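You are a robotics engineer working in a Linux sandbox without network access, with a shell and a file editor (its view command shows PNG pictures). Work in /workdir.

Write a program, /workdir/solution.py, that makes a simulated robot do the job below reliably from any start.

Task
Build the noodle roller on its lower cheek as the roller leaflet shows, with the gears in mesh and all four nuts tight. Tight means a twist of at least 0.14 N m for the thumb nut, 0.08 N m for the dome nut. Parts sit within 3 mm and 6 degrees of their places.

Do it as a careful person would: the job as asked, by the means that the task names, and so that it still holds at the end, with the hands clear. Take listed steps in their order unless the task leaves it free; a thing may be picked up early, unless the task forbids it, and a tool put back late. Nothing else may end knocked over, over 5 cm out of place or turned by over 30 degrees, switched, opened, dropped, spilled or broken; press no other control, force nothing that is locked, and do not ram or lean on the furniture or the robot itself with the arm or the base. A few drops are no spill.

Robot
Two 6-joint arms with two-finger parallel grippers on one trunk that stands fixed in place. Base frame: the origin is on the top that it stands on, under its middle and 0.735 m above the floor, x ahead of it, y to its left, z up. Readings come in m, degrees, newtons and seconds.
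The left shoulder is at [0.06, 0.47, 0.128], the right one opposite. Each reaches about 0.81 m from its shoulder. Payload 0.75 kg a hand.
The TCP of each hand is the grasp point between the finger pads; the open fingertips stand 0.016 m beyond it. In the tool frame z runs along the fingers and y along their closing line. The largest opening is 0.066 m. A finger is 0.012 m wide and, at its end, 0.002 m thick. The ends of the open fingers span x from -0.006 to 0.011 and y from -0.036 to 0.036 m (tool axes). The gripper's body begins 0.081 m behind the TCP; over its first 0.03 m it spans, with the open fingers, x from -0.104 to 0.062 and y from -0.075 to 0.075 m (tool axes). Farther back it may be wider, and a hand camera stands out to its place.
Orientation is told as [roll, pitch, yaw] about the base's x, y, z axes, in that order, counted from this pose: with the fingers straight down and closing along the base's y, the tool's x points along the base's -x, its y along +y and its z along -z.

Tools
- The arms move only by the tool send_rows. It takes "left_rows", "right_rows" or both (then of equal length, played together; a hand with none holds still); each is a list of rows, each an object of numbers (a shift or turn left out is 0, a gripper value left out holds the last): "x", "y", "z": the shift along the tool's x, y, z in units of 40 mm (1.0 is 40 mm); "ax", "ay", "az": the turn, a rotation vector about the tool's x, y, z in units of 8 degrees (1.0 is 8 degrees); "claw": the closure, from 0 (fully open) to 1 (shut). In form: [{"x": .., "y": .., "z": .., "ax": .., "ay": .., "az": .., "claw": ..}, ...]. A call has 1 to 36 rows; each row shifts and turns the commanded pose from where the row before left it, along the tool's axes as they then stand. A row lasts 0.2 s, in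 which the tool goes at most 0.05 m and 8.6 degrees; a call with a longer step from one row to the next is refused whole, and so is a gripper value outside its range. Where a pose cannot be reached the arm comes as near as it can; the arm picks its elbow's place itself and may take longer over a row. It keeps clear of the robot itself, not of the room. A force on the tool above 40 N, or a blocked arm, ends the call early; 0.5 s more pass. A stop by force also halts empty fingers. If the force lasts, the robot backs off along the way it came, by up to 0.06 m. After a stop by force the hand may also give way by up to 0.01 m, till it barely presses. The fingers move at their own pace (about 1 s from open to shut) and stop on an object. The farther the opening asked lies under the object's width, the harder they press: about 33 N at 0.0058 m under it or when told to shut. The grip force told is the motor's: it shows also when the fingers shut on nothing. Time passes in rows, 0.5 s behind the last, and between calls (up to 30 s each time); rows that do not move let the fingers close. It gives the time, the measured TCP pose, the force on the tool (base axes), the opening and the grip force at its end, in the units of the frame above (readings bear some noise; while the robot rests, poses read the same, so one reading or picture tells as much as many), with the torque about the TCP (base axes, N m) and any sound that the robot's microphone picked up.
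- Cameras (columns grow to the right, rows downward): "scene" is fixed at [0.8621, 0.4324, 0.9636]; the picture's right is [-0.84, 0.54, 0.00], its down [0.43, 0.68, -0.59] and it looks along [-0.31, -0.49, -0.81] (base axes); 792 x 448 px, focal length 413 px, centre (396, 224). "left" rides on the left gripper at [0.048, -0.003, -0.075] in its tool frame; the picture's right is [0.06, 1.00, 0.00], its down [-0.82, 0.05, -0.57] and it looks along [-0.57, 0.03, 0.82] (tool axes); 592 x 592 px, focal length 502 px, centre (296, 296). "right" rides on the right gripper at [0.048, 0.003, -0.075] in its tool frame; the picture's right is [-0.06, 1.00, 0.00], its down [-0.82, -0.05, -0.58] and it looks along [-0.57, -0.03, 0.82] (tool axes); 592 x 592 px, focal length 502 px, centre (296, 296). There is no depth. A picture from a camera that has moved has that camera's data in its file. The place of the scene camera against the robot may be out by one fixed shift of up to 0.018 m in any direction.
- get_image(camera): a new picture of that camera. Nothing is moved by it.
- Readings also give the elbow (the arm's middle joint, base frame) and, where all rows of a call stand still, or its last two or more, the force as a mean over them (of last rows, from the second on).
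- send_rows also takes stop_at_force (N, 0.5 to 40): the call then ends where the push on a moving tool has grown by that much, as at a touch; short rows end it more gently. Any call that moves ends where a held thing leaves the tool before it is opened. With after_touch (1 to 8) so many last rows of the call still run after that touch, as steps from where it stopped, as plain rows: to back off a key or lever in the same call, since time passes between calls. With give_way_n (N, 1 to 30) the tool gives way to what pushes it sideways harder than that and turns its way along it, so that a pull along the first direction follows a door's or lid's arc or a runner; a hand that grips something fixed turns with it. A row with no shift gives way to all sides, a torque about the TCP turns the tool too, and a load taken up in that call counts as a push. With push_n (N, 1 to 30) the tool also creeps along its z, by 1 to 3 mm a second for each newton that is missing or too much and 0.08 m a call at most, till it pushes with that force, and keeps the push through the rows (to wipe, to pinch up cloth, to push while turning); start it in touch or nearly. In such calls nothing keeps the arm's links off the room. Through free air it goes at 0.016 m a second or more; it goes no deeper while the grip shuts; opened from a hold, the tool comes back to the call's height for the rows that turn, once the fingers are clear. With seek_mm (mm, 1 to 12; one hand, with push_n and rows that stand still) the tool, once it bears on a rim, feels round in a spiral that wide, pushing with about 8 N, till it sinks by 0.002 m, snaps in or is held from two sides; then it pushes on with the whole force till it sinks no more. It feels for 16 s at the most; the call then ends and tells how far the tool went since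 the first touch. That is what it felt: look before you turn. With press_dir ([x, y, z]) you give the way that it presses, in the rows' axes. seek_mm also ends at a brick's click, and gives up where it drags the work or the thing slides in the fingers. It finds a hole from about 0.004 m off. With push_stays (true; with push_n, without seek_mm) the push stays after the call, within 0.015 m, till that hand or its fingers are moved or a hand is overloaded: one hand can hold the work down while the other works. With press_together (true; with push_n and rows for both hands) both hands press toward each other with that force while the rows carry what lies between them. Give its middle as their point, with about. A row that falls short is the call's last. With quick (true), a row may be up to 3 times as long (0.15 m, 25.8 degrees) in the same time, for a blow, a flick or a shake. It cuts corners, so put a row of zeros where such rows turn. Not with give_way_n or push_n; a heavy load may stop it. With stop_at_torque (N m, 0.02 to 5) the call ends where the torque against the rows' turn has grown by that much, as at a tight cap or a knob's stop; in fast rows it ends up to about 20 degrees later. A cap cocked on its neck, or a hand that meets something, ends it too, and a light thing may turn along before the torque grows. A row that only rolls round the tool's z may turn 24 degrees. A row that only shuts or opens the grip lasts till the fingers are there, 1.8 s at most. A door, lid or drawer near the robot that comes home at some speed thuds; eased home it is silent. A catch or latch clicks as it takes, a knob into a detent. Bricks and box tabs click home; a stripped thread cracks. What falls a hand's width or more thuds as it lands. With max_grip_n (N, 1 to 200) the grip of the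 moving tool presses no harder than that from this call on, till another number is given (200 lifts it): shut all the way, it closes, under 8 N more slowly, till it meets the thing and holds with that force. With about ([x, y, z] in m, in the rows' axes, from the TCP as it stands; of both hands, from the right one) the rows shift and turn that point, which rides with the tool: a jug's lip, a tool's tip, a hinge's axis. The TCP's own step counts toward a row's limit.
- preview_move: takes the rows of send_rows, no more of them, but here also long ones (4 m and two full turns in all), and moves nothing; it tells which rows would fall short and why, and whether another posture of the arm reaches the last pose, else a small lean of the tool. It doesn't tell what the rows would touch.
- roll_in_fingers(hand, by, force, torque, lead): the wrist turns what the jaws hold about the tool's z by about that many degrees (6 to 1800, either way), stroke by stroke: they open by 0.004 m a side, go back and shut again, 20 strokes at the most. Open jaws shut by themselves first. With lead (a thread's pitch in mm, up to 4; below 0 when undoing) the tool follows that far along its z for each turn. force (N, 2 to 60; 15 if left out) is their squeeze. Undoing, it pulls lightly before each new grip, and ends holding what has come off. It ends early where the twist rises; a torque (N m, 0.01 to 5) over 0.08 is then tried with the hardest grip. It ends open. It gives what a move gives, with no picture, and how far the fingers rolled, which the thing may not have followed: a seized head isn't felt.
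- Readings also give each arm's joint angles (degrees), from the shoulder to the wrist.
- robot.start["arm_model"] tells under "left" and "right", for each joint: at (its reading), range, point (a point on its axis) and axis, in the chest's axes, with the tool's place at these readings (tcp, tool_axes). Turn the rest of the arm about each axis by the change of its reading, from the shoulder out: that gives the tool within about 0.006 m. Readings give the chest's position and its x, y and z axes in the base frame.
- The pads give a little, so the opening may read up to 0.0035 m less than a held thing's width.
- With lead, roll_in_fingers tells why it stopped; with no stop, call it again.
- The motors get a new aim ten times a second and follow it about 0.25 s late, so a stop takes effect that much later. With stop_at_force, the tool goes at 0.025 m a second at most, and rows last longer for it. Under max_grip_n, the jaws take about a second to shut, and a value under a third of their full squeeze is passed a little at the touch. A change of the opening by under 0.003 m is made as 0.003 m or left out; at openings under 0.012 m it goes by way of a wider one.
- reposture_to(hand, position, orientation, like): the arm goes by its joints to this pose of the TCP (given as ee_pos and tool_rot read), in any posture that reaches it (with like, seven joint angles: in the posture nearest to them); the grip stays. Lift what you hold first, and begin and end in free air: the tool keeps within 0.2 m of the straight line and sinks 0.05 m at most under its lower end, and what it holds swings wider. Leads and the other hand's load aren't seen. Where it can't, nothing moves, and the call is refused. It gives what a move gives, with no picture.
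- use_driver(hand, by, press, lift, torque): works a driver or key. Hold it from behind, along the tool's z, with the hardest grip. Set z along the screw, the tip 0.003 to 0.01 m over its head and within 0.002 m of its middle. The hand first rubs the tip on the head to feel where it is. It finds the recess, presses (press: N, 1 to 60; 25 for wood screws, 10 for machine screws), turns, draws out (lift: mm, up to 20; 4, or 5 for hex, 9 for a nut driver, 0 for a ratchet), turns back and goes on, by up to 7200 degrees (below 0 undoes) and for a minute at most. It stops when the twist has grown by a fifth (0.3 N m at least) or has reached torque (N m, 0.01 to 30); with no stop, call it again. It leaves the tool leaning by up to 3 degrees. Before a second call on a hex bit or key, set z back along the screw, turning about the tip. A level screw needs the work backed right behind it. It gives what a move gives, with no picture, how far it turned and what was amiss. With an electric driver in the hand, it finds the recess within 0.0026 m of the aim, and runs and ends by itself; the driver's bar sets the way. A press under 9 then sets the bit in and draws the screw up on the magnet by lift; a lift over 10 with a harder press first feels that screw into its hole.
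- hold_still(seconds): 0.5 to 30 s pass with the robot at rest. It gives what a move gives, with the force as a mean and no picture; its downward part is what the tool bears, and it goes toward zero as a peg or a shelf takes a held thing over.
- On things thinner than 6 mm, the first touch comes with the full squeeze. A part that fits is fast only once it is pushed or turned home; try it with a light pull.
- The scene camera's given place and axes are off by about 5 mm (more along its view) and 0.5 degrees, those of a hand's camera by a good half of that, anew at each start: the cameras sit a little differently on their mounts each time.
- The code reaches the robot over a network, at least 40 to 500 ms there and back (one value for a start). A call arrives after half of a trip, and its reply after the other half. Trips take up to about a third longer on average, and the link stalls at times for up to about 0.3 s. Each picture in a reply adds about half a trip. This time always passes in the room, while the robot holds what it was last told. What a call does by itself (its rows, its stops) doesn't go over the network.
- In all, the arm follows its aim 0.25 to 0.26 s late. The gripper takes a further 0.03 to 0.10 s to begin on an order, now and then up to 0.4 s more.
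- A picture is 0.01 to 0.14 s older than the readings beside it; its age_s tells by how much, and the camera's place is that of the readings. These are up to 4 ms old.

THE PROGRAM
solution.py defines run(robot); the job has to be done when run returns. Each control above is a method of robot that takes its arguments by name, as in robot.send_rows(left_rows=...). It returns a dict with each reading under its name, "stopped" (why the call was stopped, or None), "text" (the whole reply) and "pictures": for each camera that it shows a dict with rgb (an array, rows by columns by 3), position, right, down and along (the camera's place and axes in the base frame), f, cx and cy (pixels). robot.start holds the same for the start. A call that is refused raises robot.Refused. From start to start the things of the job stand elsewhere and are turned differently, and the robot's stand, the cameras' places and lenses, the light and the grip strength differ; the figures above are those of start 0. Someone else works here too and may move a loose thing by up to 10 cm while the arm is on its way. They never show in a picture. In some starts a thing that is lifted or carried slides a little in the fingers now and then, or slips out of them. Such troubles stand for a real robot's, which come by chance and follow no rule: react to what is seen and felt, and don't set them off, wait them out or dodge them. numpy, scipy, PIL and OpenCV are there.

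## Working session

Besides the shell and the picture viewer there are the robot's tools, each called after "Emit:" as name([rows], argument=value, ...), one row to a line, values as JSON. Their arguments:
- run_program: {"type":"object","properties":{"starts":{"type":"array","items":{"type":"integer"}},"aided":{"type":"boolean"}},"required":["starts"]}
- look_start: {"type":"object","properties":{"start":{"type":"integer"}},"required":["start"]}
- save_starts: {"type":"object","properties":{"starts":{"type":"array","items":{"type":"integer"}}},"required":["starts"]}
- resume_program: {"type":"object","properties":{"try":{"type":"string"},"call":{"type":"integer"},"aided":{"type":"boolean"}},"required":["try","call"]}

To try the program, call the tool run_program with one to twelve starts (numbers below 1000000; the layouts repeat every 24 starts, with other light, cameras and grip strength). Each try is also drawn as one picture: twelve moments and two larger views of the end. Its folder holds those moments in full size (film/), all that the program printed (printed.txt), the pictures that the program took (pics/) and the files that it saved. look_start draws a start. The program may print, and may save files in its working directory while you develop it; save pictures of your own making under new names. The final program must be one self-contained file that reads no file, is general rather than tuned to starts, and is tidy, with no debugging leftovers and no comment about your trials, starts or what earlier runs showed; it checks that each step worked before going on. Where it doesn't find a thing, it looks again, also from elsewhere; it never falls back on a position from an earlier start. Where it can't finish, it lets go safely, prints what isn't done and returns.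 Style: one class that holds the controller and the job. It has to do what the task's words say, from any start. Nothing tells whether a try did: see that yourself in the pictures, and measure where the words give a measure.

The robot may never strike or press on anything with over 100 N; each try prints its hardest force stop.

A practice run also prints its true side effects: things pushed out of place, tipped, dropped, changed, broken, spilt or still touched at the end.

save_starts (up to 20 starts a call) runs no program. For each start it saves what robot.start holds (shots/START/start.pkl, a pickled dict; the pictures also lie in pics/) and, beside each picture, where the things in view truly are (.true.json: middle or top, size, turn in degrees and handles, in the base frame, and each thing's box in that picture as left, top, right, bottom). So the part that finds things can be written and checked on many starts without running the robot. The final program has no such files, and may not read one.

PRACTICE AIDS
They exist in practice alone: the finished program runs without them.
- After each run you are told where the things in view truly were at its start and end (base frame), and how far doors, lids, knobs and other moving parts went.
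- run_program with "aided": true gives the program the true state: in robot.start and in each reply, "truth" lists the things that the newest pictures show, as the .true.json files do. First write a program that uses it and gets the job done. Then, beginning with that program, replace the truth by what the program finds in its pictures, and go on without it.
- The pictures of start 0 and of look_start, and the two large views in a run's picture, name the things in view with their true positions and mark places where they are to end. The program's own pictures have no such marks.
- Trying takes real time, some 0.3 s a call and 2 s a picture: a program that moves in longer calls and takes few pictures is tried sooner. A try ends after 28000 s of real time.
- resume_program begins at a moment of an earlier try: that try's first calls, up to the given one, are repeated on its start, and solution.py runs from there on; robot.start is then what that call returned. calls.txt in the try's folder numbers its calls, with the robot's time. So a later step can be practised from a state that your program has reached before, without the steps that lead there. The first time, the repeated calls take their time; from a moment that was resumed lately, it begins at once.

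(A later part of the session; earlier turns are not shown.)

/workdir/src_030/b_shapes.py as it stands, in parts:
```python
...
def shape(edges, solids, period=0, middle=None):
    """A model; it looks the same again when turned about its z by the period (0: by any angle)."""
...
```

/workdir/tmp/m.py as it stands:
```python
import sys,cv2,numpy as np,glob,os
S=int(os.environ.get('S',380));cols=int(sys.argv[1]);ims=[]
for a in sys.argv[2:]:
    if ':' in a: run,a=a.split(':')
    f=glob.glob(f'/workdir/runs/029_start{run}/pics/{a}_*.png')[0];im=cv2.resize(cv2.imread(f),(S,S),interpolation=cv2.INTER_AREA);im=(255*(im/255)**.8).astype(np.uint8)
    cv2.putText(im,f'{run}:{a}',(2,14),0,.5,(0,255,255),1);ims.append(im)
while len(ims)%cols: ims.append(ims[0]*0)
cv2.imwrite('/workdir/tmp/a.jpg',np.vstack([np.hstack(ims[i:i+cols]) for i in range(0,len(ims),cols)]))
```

Emit:
run_program(starts=[128,129,130,131,132,133,134,135,136,137,138,139])

```text
start 128: the program ran to its end; ended at 2322 s after 1226 calls; force stops 0; side effects: none; picture: runs/030_start128/film.png
truly, at the start (base frame, m): bush middle [0.546, -0.363, 0.02], turned -171.0 degrees; bush middle [0.69, -0.099, 0.02], turned 158.0 degrees; bush middle [0.551, -0.233, 0.02], turned -13.0 degrees; upper cheek middle [0.507, 0.28, 0.031], turned 90.0 degrees; bush middle [0.391, -0.127, 0.02], turned 118.0 degrees; spacer sleeve middle [0.409, -0.175, 0.062], turned 90.0 degrees; short roller middle [0.503, -0.275, 0.081], turned 90.0 degrees; spacer sleeve middle [0.408, -0.295, 0.062], turned 90.0 degrees; gear middle [0.606, -0.074, 0.017], turned 97.0 degrees; long roller middle [0.504, -0.195, 0.094], turned 90.0 degrees; gear middle [0.65, -0.005, 0.017], turned 71.0 degrees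; spacer sleeve middle [0.408, -0.235, 0.062], turned 90.0 degrees; crank middle [0.585, 0.134, 0.031], turned 14.0 degrees; thumb nut middle [0.67, 0.145, 0.02], turned 142.0 degrees; thumb nut middle [0.487, 0.166, 0.02], turned -52.0 degrees; thumb nut middle [0.399, 0.195, 0.02], turned -72.0 degrees
truly, at the end (base frame, m): bush middle [0.445, 0.031, 0.13], turned -160.0 degrees; upper cheek middle [0.476, 0.016, 0.126], turned 89.0 degrees; spacer sleeve middle [0.444, -0.049, 0.071], turned 76.0 degrees; short roller middle [0.445, 0.002, 0.082], turned 88.0 degrees; spacer sleeve middle [0.446, 0.079, 0.071], turned 152.0 degrees; gear middle [0.446, 0.002, 0.144], turned 83.0 degrees; long roller middle [0.444, 0.03, 0.095], turned 86.0 degrees; gear middle [0.444, 0.03, 0.144], turned 90.0 degrees; spacer sleeve middle [0.503, 0.015, 0.071], turned 48.0 degrees; crank middle [0.418, 0.031, 0.172], turned 178.0 degrees; thumb nut middle [0.445, -0.048, 0.138], turned -7.0 degrees; thumb nut middle [0.503, 0.015, 0.138], turned -168.0 degrees; thumb nut middle [0.446, 0.08, 0.138], turned 173.0 degrees; dome nut middle [0.444, 0.03, 0.173], turned -137.0 degrees
Trying again: the bush is not where it was.
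Trying again: the crank's knob has slipped out of the fingers.

start 129: the program ran to its end; ended at 2026 s after 1108 calls; force stops 0; side effects: none; picture: runs/030_start129/film.png
truly, at the start (base frame, m): bush middle [0.572, -0.378, 0.02], turned -103.0 degrees; bush middle [0.482, -0.431, 0.02], turned 14.0 degrees; bush middle [0.682, -0.399, 0.02], turned 165.0 degrees; upper cheek middle [0.513, 0.194, 0.031], turned 90.0 degrees; bush middle [0.67, -0.208, 0.02], turned 67.0 degrees; spacer sleeve middle [0.415, -0.261, 0.062], turned 90.0 degrees; short roller middle [0.51, -0.361, 0.081], turned 90.0 degrees; spacer sleeve middle [0.415, -0.381, 0.062], turned 90.0 degrees; gear middle [0.398, 0.05, 0.017], turned -109.0 degrees; long roller middle [0.51, -0.281, 0.094], turned 90.0 degrees; gear middle [0.589, 0.148, 0.017], turned -141.0 degrees; spacer sleeve middle [0.415, -0.321, 0.062], turned 90.0 degrees; crank middle [0.672, 0.091, 0.031], turned 167.0 degrees; thumb nut middle [0.663, -0.064, 0.02], turned -64.0 degrees; thumb nut middle [0.586, 0.304, 0.02], turned 2.0 degrees; thumb nut middle [0.45, 0.318, 0.013], turned 127.0 degrees
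truly, at the end (base frame, m): bush middle [0.45, -0.086, 0.021], turned -8.0 degrees; bush middle [0.45, -0.086, 0.13], turned 61.0 degrees; bush middle [0.45, -0.057, 0.021], turned -152.0 degrees; upper cheek middle [0.481, -0.071, 0.126], turned 90.0 degrees; bush middle [0.45, -0.056, 0.13], turned 92.0 degrees; spacer sleeve middle [0.45, -0.007, 0.071], turned 130.0 degrees; short roller middle [0.45, -0.086, 0.082], turned 98.0 degrees; spacer sleeve middle [0.451, -0.135, 0.071], turned 123.0 degrees; gear middle [0.45, -0.086, 0.144], turned -78.0 degrees; long roller middle [0.45, -0.056, 0.095], turned 89.0 degrees; gear middle [0.45, -0.057, 0.144], turned -179.0 degrees; spacer sleeve middle [0.509, -0.071, 0.071], turned 95.0 degrees; crank middle [0.423, -0.058, 0.172], turned -177.0 degrees; thumb nut middle [0.451, -0.135, 0.138], turned -147.0 degrees; thumb nut middle [0.451, -0.007, 0.138], turned -157.0 degrees; thumb nut middle [0.509, -0.071, 0.138], turned 171.0 degrees
Trying again: the right arm reported: stopped in row 8 (right hand): the held thing left the tool; the commanded pose is now the measured one.
Trying again: the left arm reported: stopped in row 7 (left hand): the held thing left the tool; the commanded pose is now the measured one.

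start 130: the program ran to its end; ended at 1645 s after 964 calls; force stops 0; side effects: none; picture: runs/030_start130/film.png
truly, at the start (base frame, m): bush middle [0.431, -0.196, 0.02], turned 70.0 degrees; bush middle [0.318, -0.437, 0.02], turned 149.0 degrees; bush middle [0.476, -0.458, 0.02], turned -146.0 degrees; upper cheek middle [0.464, 0.184, 0.031], turned 88.0 degrees; bush middle [0.523, -0.361, 0.02], turned -124.0 degrees; spacer sleeve middle [0.353, -0.268, 0.062], turned 88.0 degrees; short roller middle [0.445, -0.371, 0.081], turned 88.0 degrees; spacer sleeve middle [0.35, -0.388, 0.062], turned 88.0 degrees; gear middle [0.661, 0.266, 0.014], turned -79.0 degrees; long roller middle [0.448, -0.291, 0.094], turned 88.0 degrees; gear middle [0.578, 0.304, 0.013], turned 145.0 degrees; spacer sleeve middle [0.352, -0.328, 0.062], turned 88.0 degrees; crank middle [0.65, 0.212, 0.024], turned 176.0 degrees; thumb nut middle [0.359, -0.201, 0.02], turned -85.0 degrees; thumb nut middle [0.334, -0.071, 0.02], turned -163.0 degrees; thumb nut middle [0.576, 0.05, 0.02], turned 126.0 degrees
truly, at the end (base frame, m): upper cheek middle [0.427, -0.08, 0.126], turned 88.0 degrees; spacer sleeve middle [0.453, -0.081, 0.071], turned 96.0 degrees; short roller middle [0.396, -0.094, 0.082], turned 99.0 degrees; spacer sleeve middle [0.393, -0.143, 0.071], turned 116.0 degrees; gear middle [0.397, -0.064, 0.144], turned 176.0 degrees; long roller middle [0.397, -0.064, 0.095], turned 85.0 degrees; gear middle [0.396, -0.094, 0.144], turned 13.0 degrees; crank middle [0.37, -0.063, 0.172], turned 178.0 degrees; thumb nut middle [0.454, -0.081, 0.138], turned 152.0 degrees; thumb nut middle [0.398, -0.015, 0.138], turned 85.0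 degrees; thumb nut middle [0.393, -0.143, 0.138], turned -24.0 degrees; dome nut middle [0.397, -0.064, 0.173], turned -35.0 degrees
Trying again: the gear is not where it was.

start 131: the program ran to its end; ended at 1792 s after 1038 calls; force stops 0; side effects: none; picture: runs/030_start131/film.png
truly, at the start (base frame, m): bush middle [0.338, -0.386, 0.02], turned -146.0 degrees; bush middle [0.48, -0.382, 0.02], turned -78.0 degrees; bush middle [0.58, -0.197, 0.02], turned -141.0 degrees; upper cheek middle [0.438, 0.238, 0.031], turned 91.0 degrees; bush middle [0.352, 0.104, 0.02], turned 21.0 degrees; spacer sleeve middle [0.348, -0.218, 0.062], turned 91.0 degrees; short roller middle [0.444, -0.317, 0.081], turned 91.0 degrees; spacer sleeve middle [0.349, -0.338, 0.062], turned 91.0 degrees; gear middle [0.381, 0.357, 0.015], turned -13.0 degrees; long roller middle [0.443, -0.237, 0.094], turned 91.0 degrees; gear middle [0.594, 0.283, 0.017], turned -162.0 degrees; spacer sleeve middle [0.348, -0.278, 0.062], turned 91.0 degrees; crank middle [0.661, 0.205, 0.009], turned -103.0 degrees; thumb nut middle [0.286, 0.265, 0.01], turned 173.0 degrees; thumb nut middle [0.467, 0.112, 0.02], turned 60.0 degrees; thumb nut middle [0.315, 0.329, 0.02], turned -19.0 degrees
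truly, at the end (base frame, m): bush middle [0.381, -0.042, 0.13], turned -108.0 degrees; upper cheek middle [0.412, -0.027, 0.126], turned 89.0 degrees; bush middle [0.38, -0.012, 0.13], turned 34.0 degrees; spacer sleeve middle [0.439, -0.028, 0.071], turned 70.0 degrees; short roller middle [0.381, -0.042, 0.082], turned 105.0 degrees; spacer sleeve middle [0.38, -0.091, 0.071], turned 119.0 degrees; gear middle [0.381, -0.013, 0.144], turned 177.0 degrees; long roller middle [0.38, -0.013, 0.095], turned 88.0 degrees; gear middle [0.381, -0.042, 0.144], turned -164.0 degrees; spacer sleeve middle [0.381, 0.037, 0.071], turned 159.0 degrees; crank middle [0.353, -0.014, 0.171], turned -177.0 degrees; thumb nut middle [0.38, -0.091, 0.138], turned 123.0 degrees; thumb nut middle [0.439, -0.028, 0.138], turned -56.0 degrees; thumb nut middle [0.382, 0.037, 0.138], turned -161.0 degrees; dome nut middle [0.38, -0.013, 0.173], turned 0.0 degrees

start 132: the program ran to its end; ended at 2326 s after 1178 calls; force stops 0; side effects: none; picture: runs/030_start132/film.png
truly, at the start (base frame, m): bush middle [0.565, -0.365, 0.02], turned 110.0 degrees; bush middle [0.653, -0.139, 0.02], turned 19.0 degrees; bush middle [0.693, -0.255, 0.02], turned 21.0 degrees; upper cheek middle [0.503, 0.251, 0.031], turned 95.0 degrees; bush middle [0.587, 0.023, 0.02], turned 110.0 degrees; spacer sleeve middle [0.445, -0.21, 0.062], turned 95.0 degrees; short roller middle [0.548, -0.302, 0.081], turned 95.0 degrees; spacer sleeve middle [0.454, -0.33, 0.062], turned 95.0 degrees; gear middle [0.579, 0.076, 0.017], turned -63.0 degrees; long roller middle [0.541, -0.222, 0.094], turned 95.0 degrees; gear middle [0.646, -0.082, 0.017], turned 64.0 degrees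; spacer sleeve middle [0.45, -0.27, 0.062], turned 95.0 degrees; crank middle [0.592, 0.385, 0.024], turned -121.0 degrees; thumb nut middle [0.408, 0.358, 0.02], turned -98.0 degrees; thumb nut middle [0.402, 0.04, 0.02], turned 138.0 degrees; thumb nut middle [0.427, 0.13, 0.02], turned 0.0 degrees
truly, at the end (base frame, m): bush middle [0.466, -0.032, 0.021], turned 131.0 degrees; bush middle [0.464, -0.002, 0.13], turned 26.0 degrees; bush middle [0.465, -0.032, 0.13], turned 41.0 degrees; upper cheek middle [0.495, -0.015, 0.126], turned 94.0 degrees; bush middle [0.464, -0.003, 0.021], turned -171.0 degrees; spacer sleeve middle [0.469, -0.081, 0.071], turned 104.0 degrees; short roller middle [0.466, -0.031, 0.082], turned 107.0 degrees; spacer sleeve middle [0.461, 0.047, 0.071], turned 84.0 degrees; gear middle [0.464, -0.002, 0.144], turned -93.0 degrees; long roller middle [0.464, -0.003, 0.095], turned 88.0 degrees; gear middle [0.466, -0.031, 0.144], turned 111.0 degrees; spacer sleeve middle [0.523, -0.013, 0.071], turned 74.0 degrees; crank middle [0.436, -0.001, 0.171], turned 178.0 degrees; thumb nut middle [0.523, -0.014, 0.138], turned 159.0 degrees; thumb nut middle [0.469, -0.081, 0.138], turned 96.0 degrees; thumb nut middle [0.461, 0.046, 0.138], turned -123.0 degrees
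Trying again: the crank's knob has slipped out of the fingers.
Trying again: the fingers missed the crank's knob.
Trying again: the fingers missed the crank's knob.
Trying again: the fingers missed the crank's knob.
Trying again: the fingers missed the crank's knob.
Stopped: the fingers missed the crank's knob. Not done: dome nut, setting the crank's direction.

start 133: the program ran to its end; ended at 1964 s after 1059 calls; force stops 0; side effects: none; picture: runs/030_start133/film.png
truly, at the start (base frame, m): bush middle [0.569, -0.207, 0.02], turned -103.0 degrees; bush middle [0.577, -0.024, 0.02], turned -68.0 degrees; bush middle [0.497, -0.2, 0.02], turned -102.0 degrees; upper cheek middle [0.465, 0.219, 0.031], turned 87.0 degrees; bush middle [0.393, -0.255, 0.02], turned -48.0 degrees; spacer sleeve middle [0.348, -0.231, 0.062], turned 87.0 degrees; short roller middle [0.438, -0.336, 0.081], turned 87.0 degrees; spacer sleeve middle [0.343, -0.351, 0.062], turned 87.0 degrees; gear middle [0.364, 0.081, 0.017], turned 107.0 degrees; long roller middle [0.442, -0.256, 0.094], turned 87.0 degrees; gear middle [0.514, -0.129, 0.017], turned 172.0 degrees; spacer sleeve middle [0.345, -0.291, 0.062], turned 87.0 degrees; crank middle [0.624, 0.126, 0.031], turned -153.0 degrees; thumb nut middle [0.563, -0.075, 0.02], turned -113.0 degrees; thumb nut middle [0.382, 0.193, 0.02], turned -176.0 degrees; thumb nut middle [0.364, 0.351, 0.014], turned -178.0 degrees
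truly, at the end (base frame, m): bush middle [0.393, -0.029, 0.021], turned -58.0 degrees; bush middle [0.392, -0.029, 0.13], turned -41.0 degrees; bush middle [0.392, -0.058, 0.021], turned -78.0 degrees; upper cheek middle [0.423, -0.045, 0.126], turned 87.0 degrees; bush middle [0.392, -0.058, 0.13], turned -24.0 degrees; spacer sleeve middle [0.45, -0.046, 0.071], turned 68.0 degrees; short roller middle [0.392, -0.058, 0.082], turned 101.0 degrees; spacer sleeve middle [0.389, -0.107, 0.071], turned 117.0 degrees; gear middle [0.393, -0.029, 0.144], turned 88.0 degrees; long roller middle [0.393, -0.029, 0.095], turned 85.0 degrees; gear middle [0.392, -0.058, 0.144], turned -165.0 degrees; spacer sleeve middle [0.395, 0.021, 0.071], turned 146.0 degrees; crank middle [0.365, -0.028, 0.171], turned 178.0 degrees; thumb nut middle [0.389, -0.107, 0.138], turned 172.0 degrees; thumb nut middle [0.45, -0.046, 0.138], turned 87.0 degrees; thumb nut middle [0.396, 0.021, 0.138], turned -59.0 degrees
Trying again: the thumb nut is not where it was.

start 134: the program ran to its end; ended at 1865 s after 982 calls; force stops 0; side effects: none; picture: runs/030_start134/film.png
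truly, at the start (base frame, m): bush middle [0.626, -0.154, 0.02], turned -146.0 degrees; bush middle [0.353, 0.037, 0.02], turned 26.0 degrees; bush middle [0.608, 0.154, 0.02], turned -41.0 degrees; upper cheek middle [0.435, 0.342, 0.031], turned 97.0 degrees; bush middle [0.585, -0.251, 0.02], turned 154.0 degrees; spacer sleeve middle [0.394, -0.122, 0.062], turned 97.0 degrees; short roller middle [0.5, -0.21, 0.081], turned 97.0 degrees; spacer sleeve middle [0.408, -0.241, 0.062], turned 97.0 degrees; gear middle [0.336, 0.142, 0.017], turned -91.0 degrees; long roller middle [0.49, -0.13, 0.094], turned 97.0 degrees; gear middle [0.549, 0.172, 0.017], turned -43.0 degrees; spacer sleeve middle [0.401, -0.181, 0.062], turned 97.0 degrees; crank middle [0.55, 0.101, 0.031], turned 98.0 degrees; thumb nut middle [0.408, 0.223, 0.02], turned 3.0 degrees; thumb nut middle [0.493, 0.503, 0.008], turned -77.0 degrees; thumb nut middle [0.605, 0.323, 0.02], turned -77.0 degrees
truly, at the end (base frame, m): bush middle [0.408, 0.055, 0.13], turned -115.0 degrees; bush middle [0.405, 0.084, 0.021], turned 44.0 degrees; bush middle [0.408, 0.055, 0.021], turned -59.0 degrees; upper cheek middle [0.438, 0.073, 0.126], turned 95.0 degrees; bush middle [0.405, 0.084, 0.13], turned -170.0 degrees; spacer sleeve middle [0.464, 0.076, 0.071], turned 74.0 degrees; short roller middle [0.408, 0.055, 0.082], turned 100.0 degrees; gear middle [0.406, 0.084, 0.144], turned -86.0 degrees; long roller middle [0.405, 0.084, 0.095], turned 94.0 degrees; gear middle [0.407, 0.055, 0.144], turned -75.0 degrees; spacer sleeve middle [0.4, 0.134, 0.071], turned 34.0 degrees; crank middle [0.379, 0.08, 0.172], turned -172.0 degrees; thumb nut middle [0.4, 0.134, 0.138], turned -125.0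 degrees; thumb nut middle [0.413, 0.006, 0.138], turned -114.0 degrees; thumb nut middle [0.464, 0.076, 0.138], turned 128.0 degrees; dome nut middle [0.405, 0.084, 0.173], turned -131.0 degrees

start 135: the program ran to its end; ended at 1981 s after 1135 calls; force stops 0; side effects: none; picture: runs/030_start135/film.png
truly, at the start (base frame, m): bush middle [0.717, -0.208, 0.008], turned 142.0 degrees; bush middle [0.639, -0.319, 0.02], turned 140.0 degrees; bush middle [0.585, -0.011, 0.02], turned -100.0 degrees; upper cheek middle [0.469, 0.214, 0.031], turned 92.0 degrees; bush middle [0.654, -0.124, 0.02], turned 149.0 degrees; spacer sleeve middle [0.389, -0.244, 0.062], turned 92.0 degrees; short roller middle [0.487, -0.341, 0.081], turned 92.0 degrees; spacer sleeve middle [0.393, -0.364, 0.062], turned 92.0 degrees; gear middle [0.545, 0.086, 0.017], turned -167.0 degrees; long roller middle [0.484, -0.261, 0.094], turned 92.0 degrees; gear middle [0.431, 0.08, 0.017], turned 73.0 degrees; spacer sleeve middle [0.391, -0.304, 0.062], turned 92.0 degrees; crank middle [0.326, 0.195, 0.025], turned 158.0 degrees; thumb nut middle [0.375, 0.061, 0.02], turned 120.0 degrees; thumb nut middle [0.625, 0.039, 0.02], turned -9.0 degrees; thumb nut middle [0.648, 0.207, 0.02], turned 44.0 degrees
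truly, at the end (base frame, m): bush middle [0.417, -0.039, 0.13], turned -38.0 degrees; bush middle [0.417, -0.039, 0.021], turned 175.0 degrees; bush middle [0.418, -0.068, 0.13], turned -123.0 degrees; upper cheek middle [0.449, -0.053, 0.126], turned 90.0 degrees; bush middle [0.417, -0.069, 0.021], turned 125.0 degrees; spacer sleeve middle [0.476, -0.053, 0.071], turned 63.0 degrees; short roller middle [0.418, -0.068, 0.082], turned 100.0 degrees; spacer sleeve middle [0.418, -0.117, 0.071], turned 120.0 degrees; gear middle [0.418, -0.068, 0.144], turned -165.0 degrees; long roller middle [0.417, -0.039, 0.095], turned 90.0 degrees; gear middle [0.417, -0.039, 0.144], turned 89.0 degrees; spacer sleeve middle [0.417, 0.01, 0.071], turned 138.0 degrees; crank middle [0.39, -0.041, 0.172], turned -176.0 degrees; thumb nut middle [0.417, 0.01, 0.138], turned -2.0 degrees; thumb nut middle [0.418, -0.118, 0.138], turned -166.0 degrees; thumb nut middle [0.476, -0.053, 0.138], turned -106.0 degrees
Trying again: there is no room to turn the thumb nut.

start 136: the program ran to its end; ended at 1702 s after 953 calls; force stops 0; side effects: none; picture: runs/030_start136/film.png
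truly, at the start (base frame, m): bush middle [0.674, -0.01, 0.02], turned 50.0 degrees; bush middle [0.612, 0.055, 0.02], turned -155.0 degrees; bush middle [0.653, -0.16, 0.02], turned -96.0 degrees; upper cheek middle [0.487, 0.283, 0.031], turned 92.0 degrees; bush middle [0.638, -0.098, 0.02], turned 64.0 degrees; spacer sleeve middle [0.404, -0.175, 0.062], turned 92.0 degrees; short roller middle [0.502, -0.272, 0.081], turned 92.0 degrees; spacer sleeve middle [0.408, -0.295, 0.062], turned 92.0 degrees; gear middle [0.385, 0.269, 0.017], turned 95.0 degrees; long roller middle [0.5, -0.192, 0.094], turned 92.0 degrees; gear middle [0.568, 0.356, 0.017], turned -60.0 degrees; spacer sleeve middle [0.406, -0.235, 0.062], turned 92.0 degrees; crank middle [0.369, 0.396, 0.025], turned 70.0 degrees; thumb nut middle [0.63, 0.34, 0.02], turned -5.0 degrees; thumb nut middle [0.663, 0.176, 0.02], turned -81.0 degrees; thumb nut middle [0.403, 0.323, 0.02], turned 12.0 degrees
truly, at the end (base frame, m): upper cheek middle [0.465, 0.017, 0.126], turned 92.0 degrees; bush middle [0.434, 0.03, 0.13], turned 95.0 degrees; spacer sleeve middle [0.436, -0.049, 0.071], turned 101.0 degrees; short roller middle [0.435, 0.001, 0.082], turned 104.0 degrees; spacer sleeve middle [0.433, 0.079, 0.071], turned 9.0 degrees; gear middle [0.434, 0.03, 0.144], turned 91.0 degrees; long roller middle [0.434, 0.03, 0.095], turned 91.0 degrees; gear middle [0.435, 0.001, 0.144], turned -75.0 degrees; spacer sleeve middle [0.493, 0.017, 0.071], turned 60.0 degrees; crank middle [0.407, 0.028, 0.171], turned -176.0 degrees; thumb nut middle [0.493, 0.017, 0.138], turned -151.0 degrees; thumb nut middle [0.437, -0.049, 0.138], turned 129.0 degrees; thumb nut middle [0.433, 0.079,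 0.138], turned -137.0 degrees; dome nut middle [0.434, 0.03, 0.173], turned 102.0 degrees
Trying again: the gear is not where it was.

start 137: the program ran to its end; ended at 2056 s after 954 calls; force stops 0; side effects: none; picture: runs/030_start137/film.png
truly, at the start (base frame, m): bush middle [0.358, -0.309, 0.02], turned 51.0 degrees; bush middle [0.559, 0.005, 0.02], turned -164.0 degrees; bush middle [0.429, -0.206, 0.02], turned 177.0 degrees; upper cheek middle [0.473, 0.314, 0.031], turned 91.0 degrees; bush middle [0.606, -0.302, 0.02], turned -113.0 degrees; spacer sleeve middle [0.384, -0.143, 0.062], turned 91.0 degrees; short roller middle [0.481, -0.241, 0.081], turned 91.0 degrees; spacer sleeve middle [0.386, -0.263, 0.062], turned 91.0 degrees; gear middle [0.534, 0.225, 0.017], turned 162.0 degrees; long roller middle [0.48, -0.161, 0.094], turned 91.0 degrees; gear middle [0.638, 0.39, 0.017], turned -17.0 degrees; spacer sleeve middle [0.385, -0.203, 0.062], turned 91.0 degrees; crank middle [0.344, 0.085, 0.031], turned -93.0 degrees; thumb nut middle [0.399, 0.166, 0.02], turned 2.0 degrees; thumb nut middle [0.353, 0.251, 0.02], turned 174.0 degrees; thumb nut middle [0.473, 0.18, 0.02], turned -108.0 degrees
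truly, at the end (base frame, m): bush middle [0.416, 0.061, 0.021], turned 84.0 degrees; bush middle [0.416, 0.062, 0.13], turned -129.0 degrees; bush middle [0.417, 0.033, 0.13], turned 161.0 degrees; upper cheek middle [0.448, 0.047, 0.126], turned 90.0 degrees; bush middle [0.417, 0.032, 0.021], turned -86.0 degrees; spacer sleeve middle [0.474, 0.047, 0.071], turned 87.0 degrees; short roller middle [0.417, 0.032, 0.082], turned 103.0 degrees; spacer sleeve middle [0.416, -0.017, 0.071], turned 89.0 degrees; gear middle [0.416, 0.062, 0.144], turned -179.0 degrees; long roller middle [0.416, 0.062, 0.095], turned 89.0 degrees; gear middle [0.417, 0.032, 0.144], turned -74.0 degrees; spacer sleeve middle [0.417, 0.111, 0.071], turned 37.0 degrees; crank middle [0.389, 0.061, 0.172], turned -178.0 degrees; thumb nut middle [0.416, -0.017, 0.138], turned -108.0 degrees; thumb nut middle [0.417, 0.111, 0.138], turned 38.0 degrees; thumb nut middle [0.475, 0.047, 0.138], turned 119.0 degrees

start 138: the simulator could not run this start; take another

start 139: the simulator could not run this start; take another
```

```bash
cd /workdir; ls runs/030_start129/film; ls runs/030_start132/pics | grep png | sort -n | tail -44 | tr '\n' ' '; awk '{d=$2-p; p=$2; if ($1>=1020) printf "%s%.1f ", ($4=="get_image"?"\n["$1"]i":""), d} END{print ""}' runs/030_start132/calls.txt | grep -v "i0.[0-9] $"; python3 - <<'E'
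import cv2,numpy as np
ims=[]
for s in (129,133,135,137,132):
    im=cv2.imread(f'runs/030_start{s}/film.png');h,w=im.shape[:2];print(h,w);ims.append(im)
cv2.imwrite('tmp/a.jpg',cv2.resize(ims[0],None,fx=.7,fy=.7,interpolation=cv2.INTER_AREA))
E
```

```text
00_0s.png
01_53s.png
02_93s.png
03_191s.png
04_318s.png
05_493s.png
06_677s.png
07_934s.png
08_1153s.png
09_1420s.png
10_1660s.png
11_2026s.png
1011_left.png 1012_right.png 1020_left.png 1021_right.png 1026_left.png 1035_left.png 1037_left.png 1045_left.png 1048_left.png 1051_left.png 1055_left.png 1062_left.png 1067_left.png 1068_right.png 1079_left.png 1080_right.png 1085_right.png 1086_left.png 1096_right.png 1097_left.png 1100_right.png 1101_left.png 1110_right.png 1111_left.png 1114_right.png 1115_left.png 1126_right.png 1127_left.png 1130_right.png 1131_left.png 1140_left.png 1141_right.png 1180_left.png 1181_right.png 1195_right.png 1196_left.png 1203_right.png 1204_left.png 1214_right.png 1215_left.png 1224_right.png 1225_left.png 1233_right.png 1234_left.png 1.4 1.4 2.9 
[1024]i0.5 3.5 1.1 1.1 1.0 2.4 1.1 2.2 1.2 1.6 
[1035]i0.4 3.1 2.9 
[1039]i0.4 3.3 1.0 2.4 1.1 2.2 1.2 1.8 
[1047]i1.3 
[1048]i0.4 3.5 2.7 
[1052]i0.4 3.7 1.6 1.7 1.6 1.7 2.7 1.0 1.6 1.2 2.2 
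[1064]i0.5 23.3 5.7 
[1068]i0.4 3.0 1.0 1.1 1.0 2.6 1.0 1.5 2.6 
[1078]i0.5 2.5 1.6 1.6 1.9 1.6 1.6 1.8 1.7 1.2 2.5 1.8 1.6 1.6 2.6 1.2 3.1 1.6 1.6 3.2 1.4 2.5 1.6 1.6 8.7 4.1 3.8 4.3 4.6 4.3 4.4 4.1 3.9 4.0 3.9 4.0 4.2 1.8 
[1117]i0.5 3.3 1.7 1.7 4.5 1.2 1.1 1.2 1.0 22.8 1.5 1.4 1.1 
[1131]i0.5 3.0 1.0 1.0 2.8 24.2 6.4 
[1139]i0.5 2.8 1.0 1.0 1.2 1.0 1.1 2.9 20.9 6.9 
[1150]i0.5 3.1 1.1 1.0 3.0 1.2 18.1 7.4 
[1159]i0.4 2.7 1.1 1.0 3.0 1.2 16.5 2.9 
[1168]i0.5 2.8 1.0 1.1 1.0 1.2 1.1 2.8 1.2 3.9 4.7 
1000 1280
1000 1280
1000 1280
1000 1280
1000 1280
```

View /workdir/tmp/a.jpg

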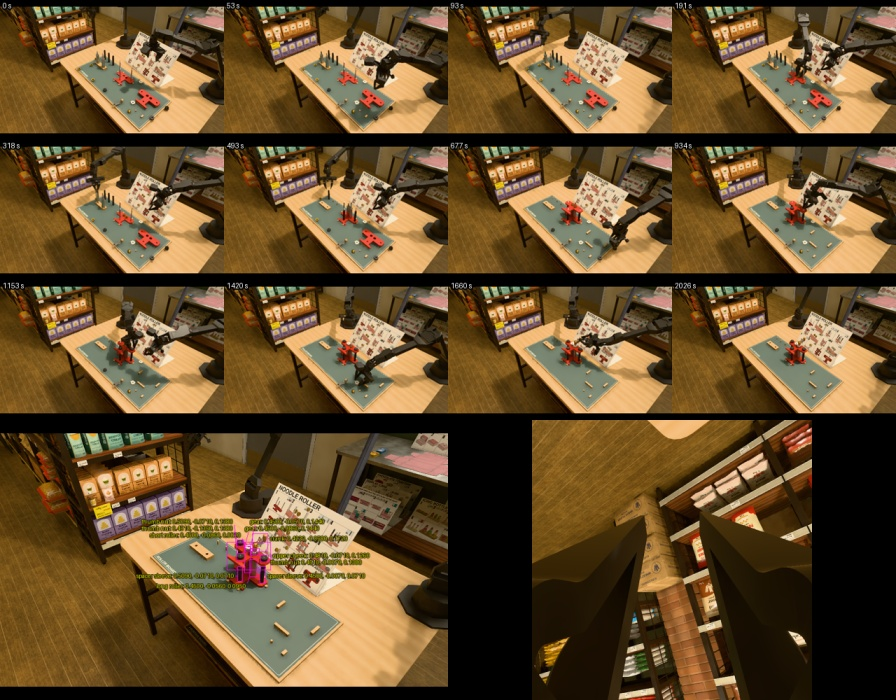

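```bash
cd /workdir; sed -i 's/029_start/030_start/' tmp/m.py; A=""; for s in 129 133 135 137; do for n in $(ls runs/030_start$s/pics | grep png | sort -n | tail -2 | cut -d_ -f1); do A="$A $s:$n"; done; done; S=380 python3 tmp/m.py 4 $A; cp tmp/a.jpg tmp/b.jpg; S=380 python3 tmp/m.py 4 132:1130 1131 1141 1140 1181 1180 1195 1196 1203 1204 1233 1234
```

```text
(no output)
```

View /workdir/tmp/b.jpg

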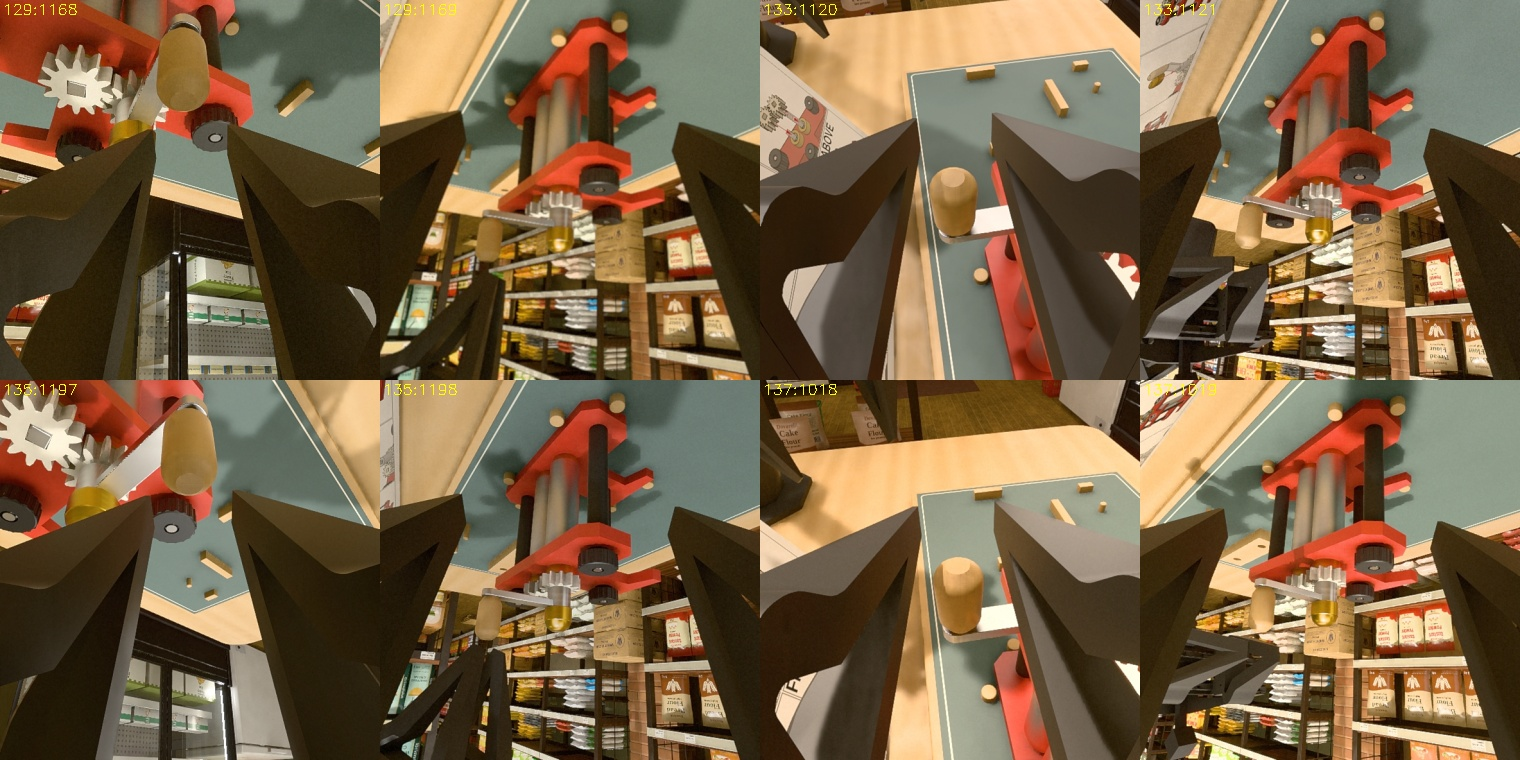

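View /workdir/tmp/a.jpg

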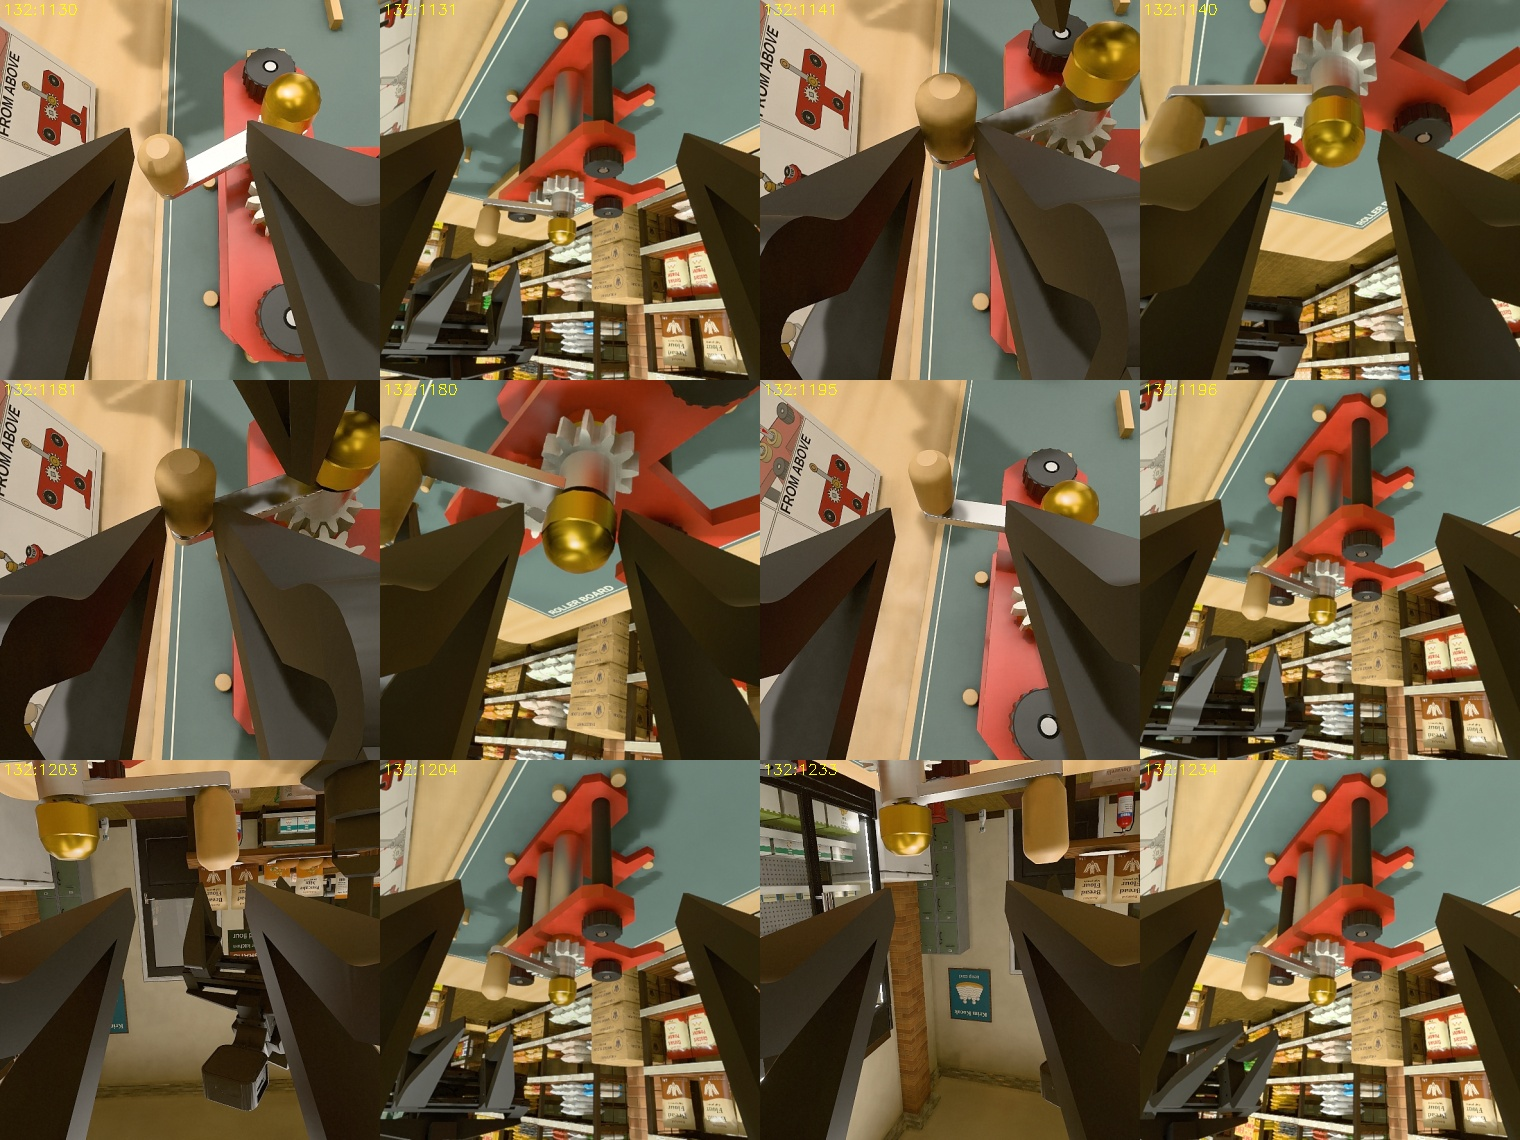

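```bash
cd /workdir; cmp solution.py runs/030_start137/solution.py && echo "identical to the tried file"; python3 dev/lint.py solution.py | head -3; grep -nE "open\(|LOG|pickle|truth|imread|imwrite" solution.py | head; grep -nE "^(import|from|class) " solution.py; cat runs/030_start*/printed.txt | cut -c1-70 | sort | uniq -c
```

```text
identical to the tried file
undefined set()
unused global ['_', '__init__']
attr never read {None}
6:from collections import Counter
7:from contextlib import suppress
8:from functools import partial
9:from itertools import product
10:from types import SimpleNamespace as Record
12:import cv2
13:import numpy as np
14:from scipy.optimize import least_squares
15:from scipy.spatial import ConvexHull
16:from scipy.spatial.transform import Rotation
1141:class Trouble(Exception):
1145:class RollerBuilder:
      1 Stopped: the fingers missed the crank's knob. Not done: dome nut, sett
      1 Trying again: the bush has not come up in the fingers.
      1 Trying again: the bush is not where it was.
      2 Trying again: the crank's knob has slipped out of the fingers.
      4 Trying again: the fingers missed the crank's knob.
      2 Trying again: the gear is not where it was.
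      1 Trying again: the left arm reported: stopped in row 7 (left hand): the
      1 Trying again: the right arm reported: stopped in row 8 (right hand): t
      1 Trying again: the thumb nut is not where it was.
      1 Trying again: there is no room to turn the thumb nut.
```

```bash
cd /workdir; grep -l "has not come up" runs/030_start*/printed.txt; for s in 138 139; do echo "== $s"; ls runs/030_start$s; cat runs/030_start$s/printed.txt; done; cmp solution.py runs/030_start137/solution.py && echo "identical to the tried file"
```

```text
runs/030_start139/printed.txt
== 138
pics
printed.txt
solution.py
== 139
pics
printed.txt
solution.py
Trying again: the bush has not come up in the fingers.
identical to the tried file
```

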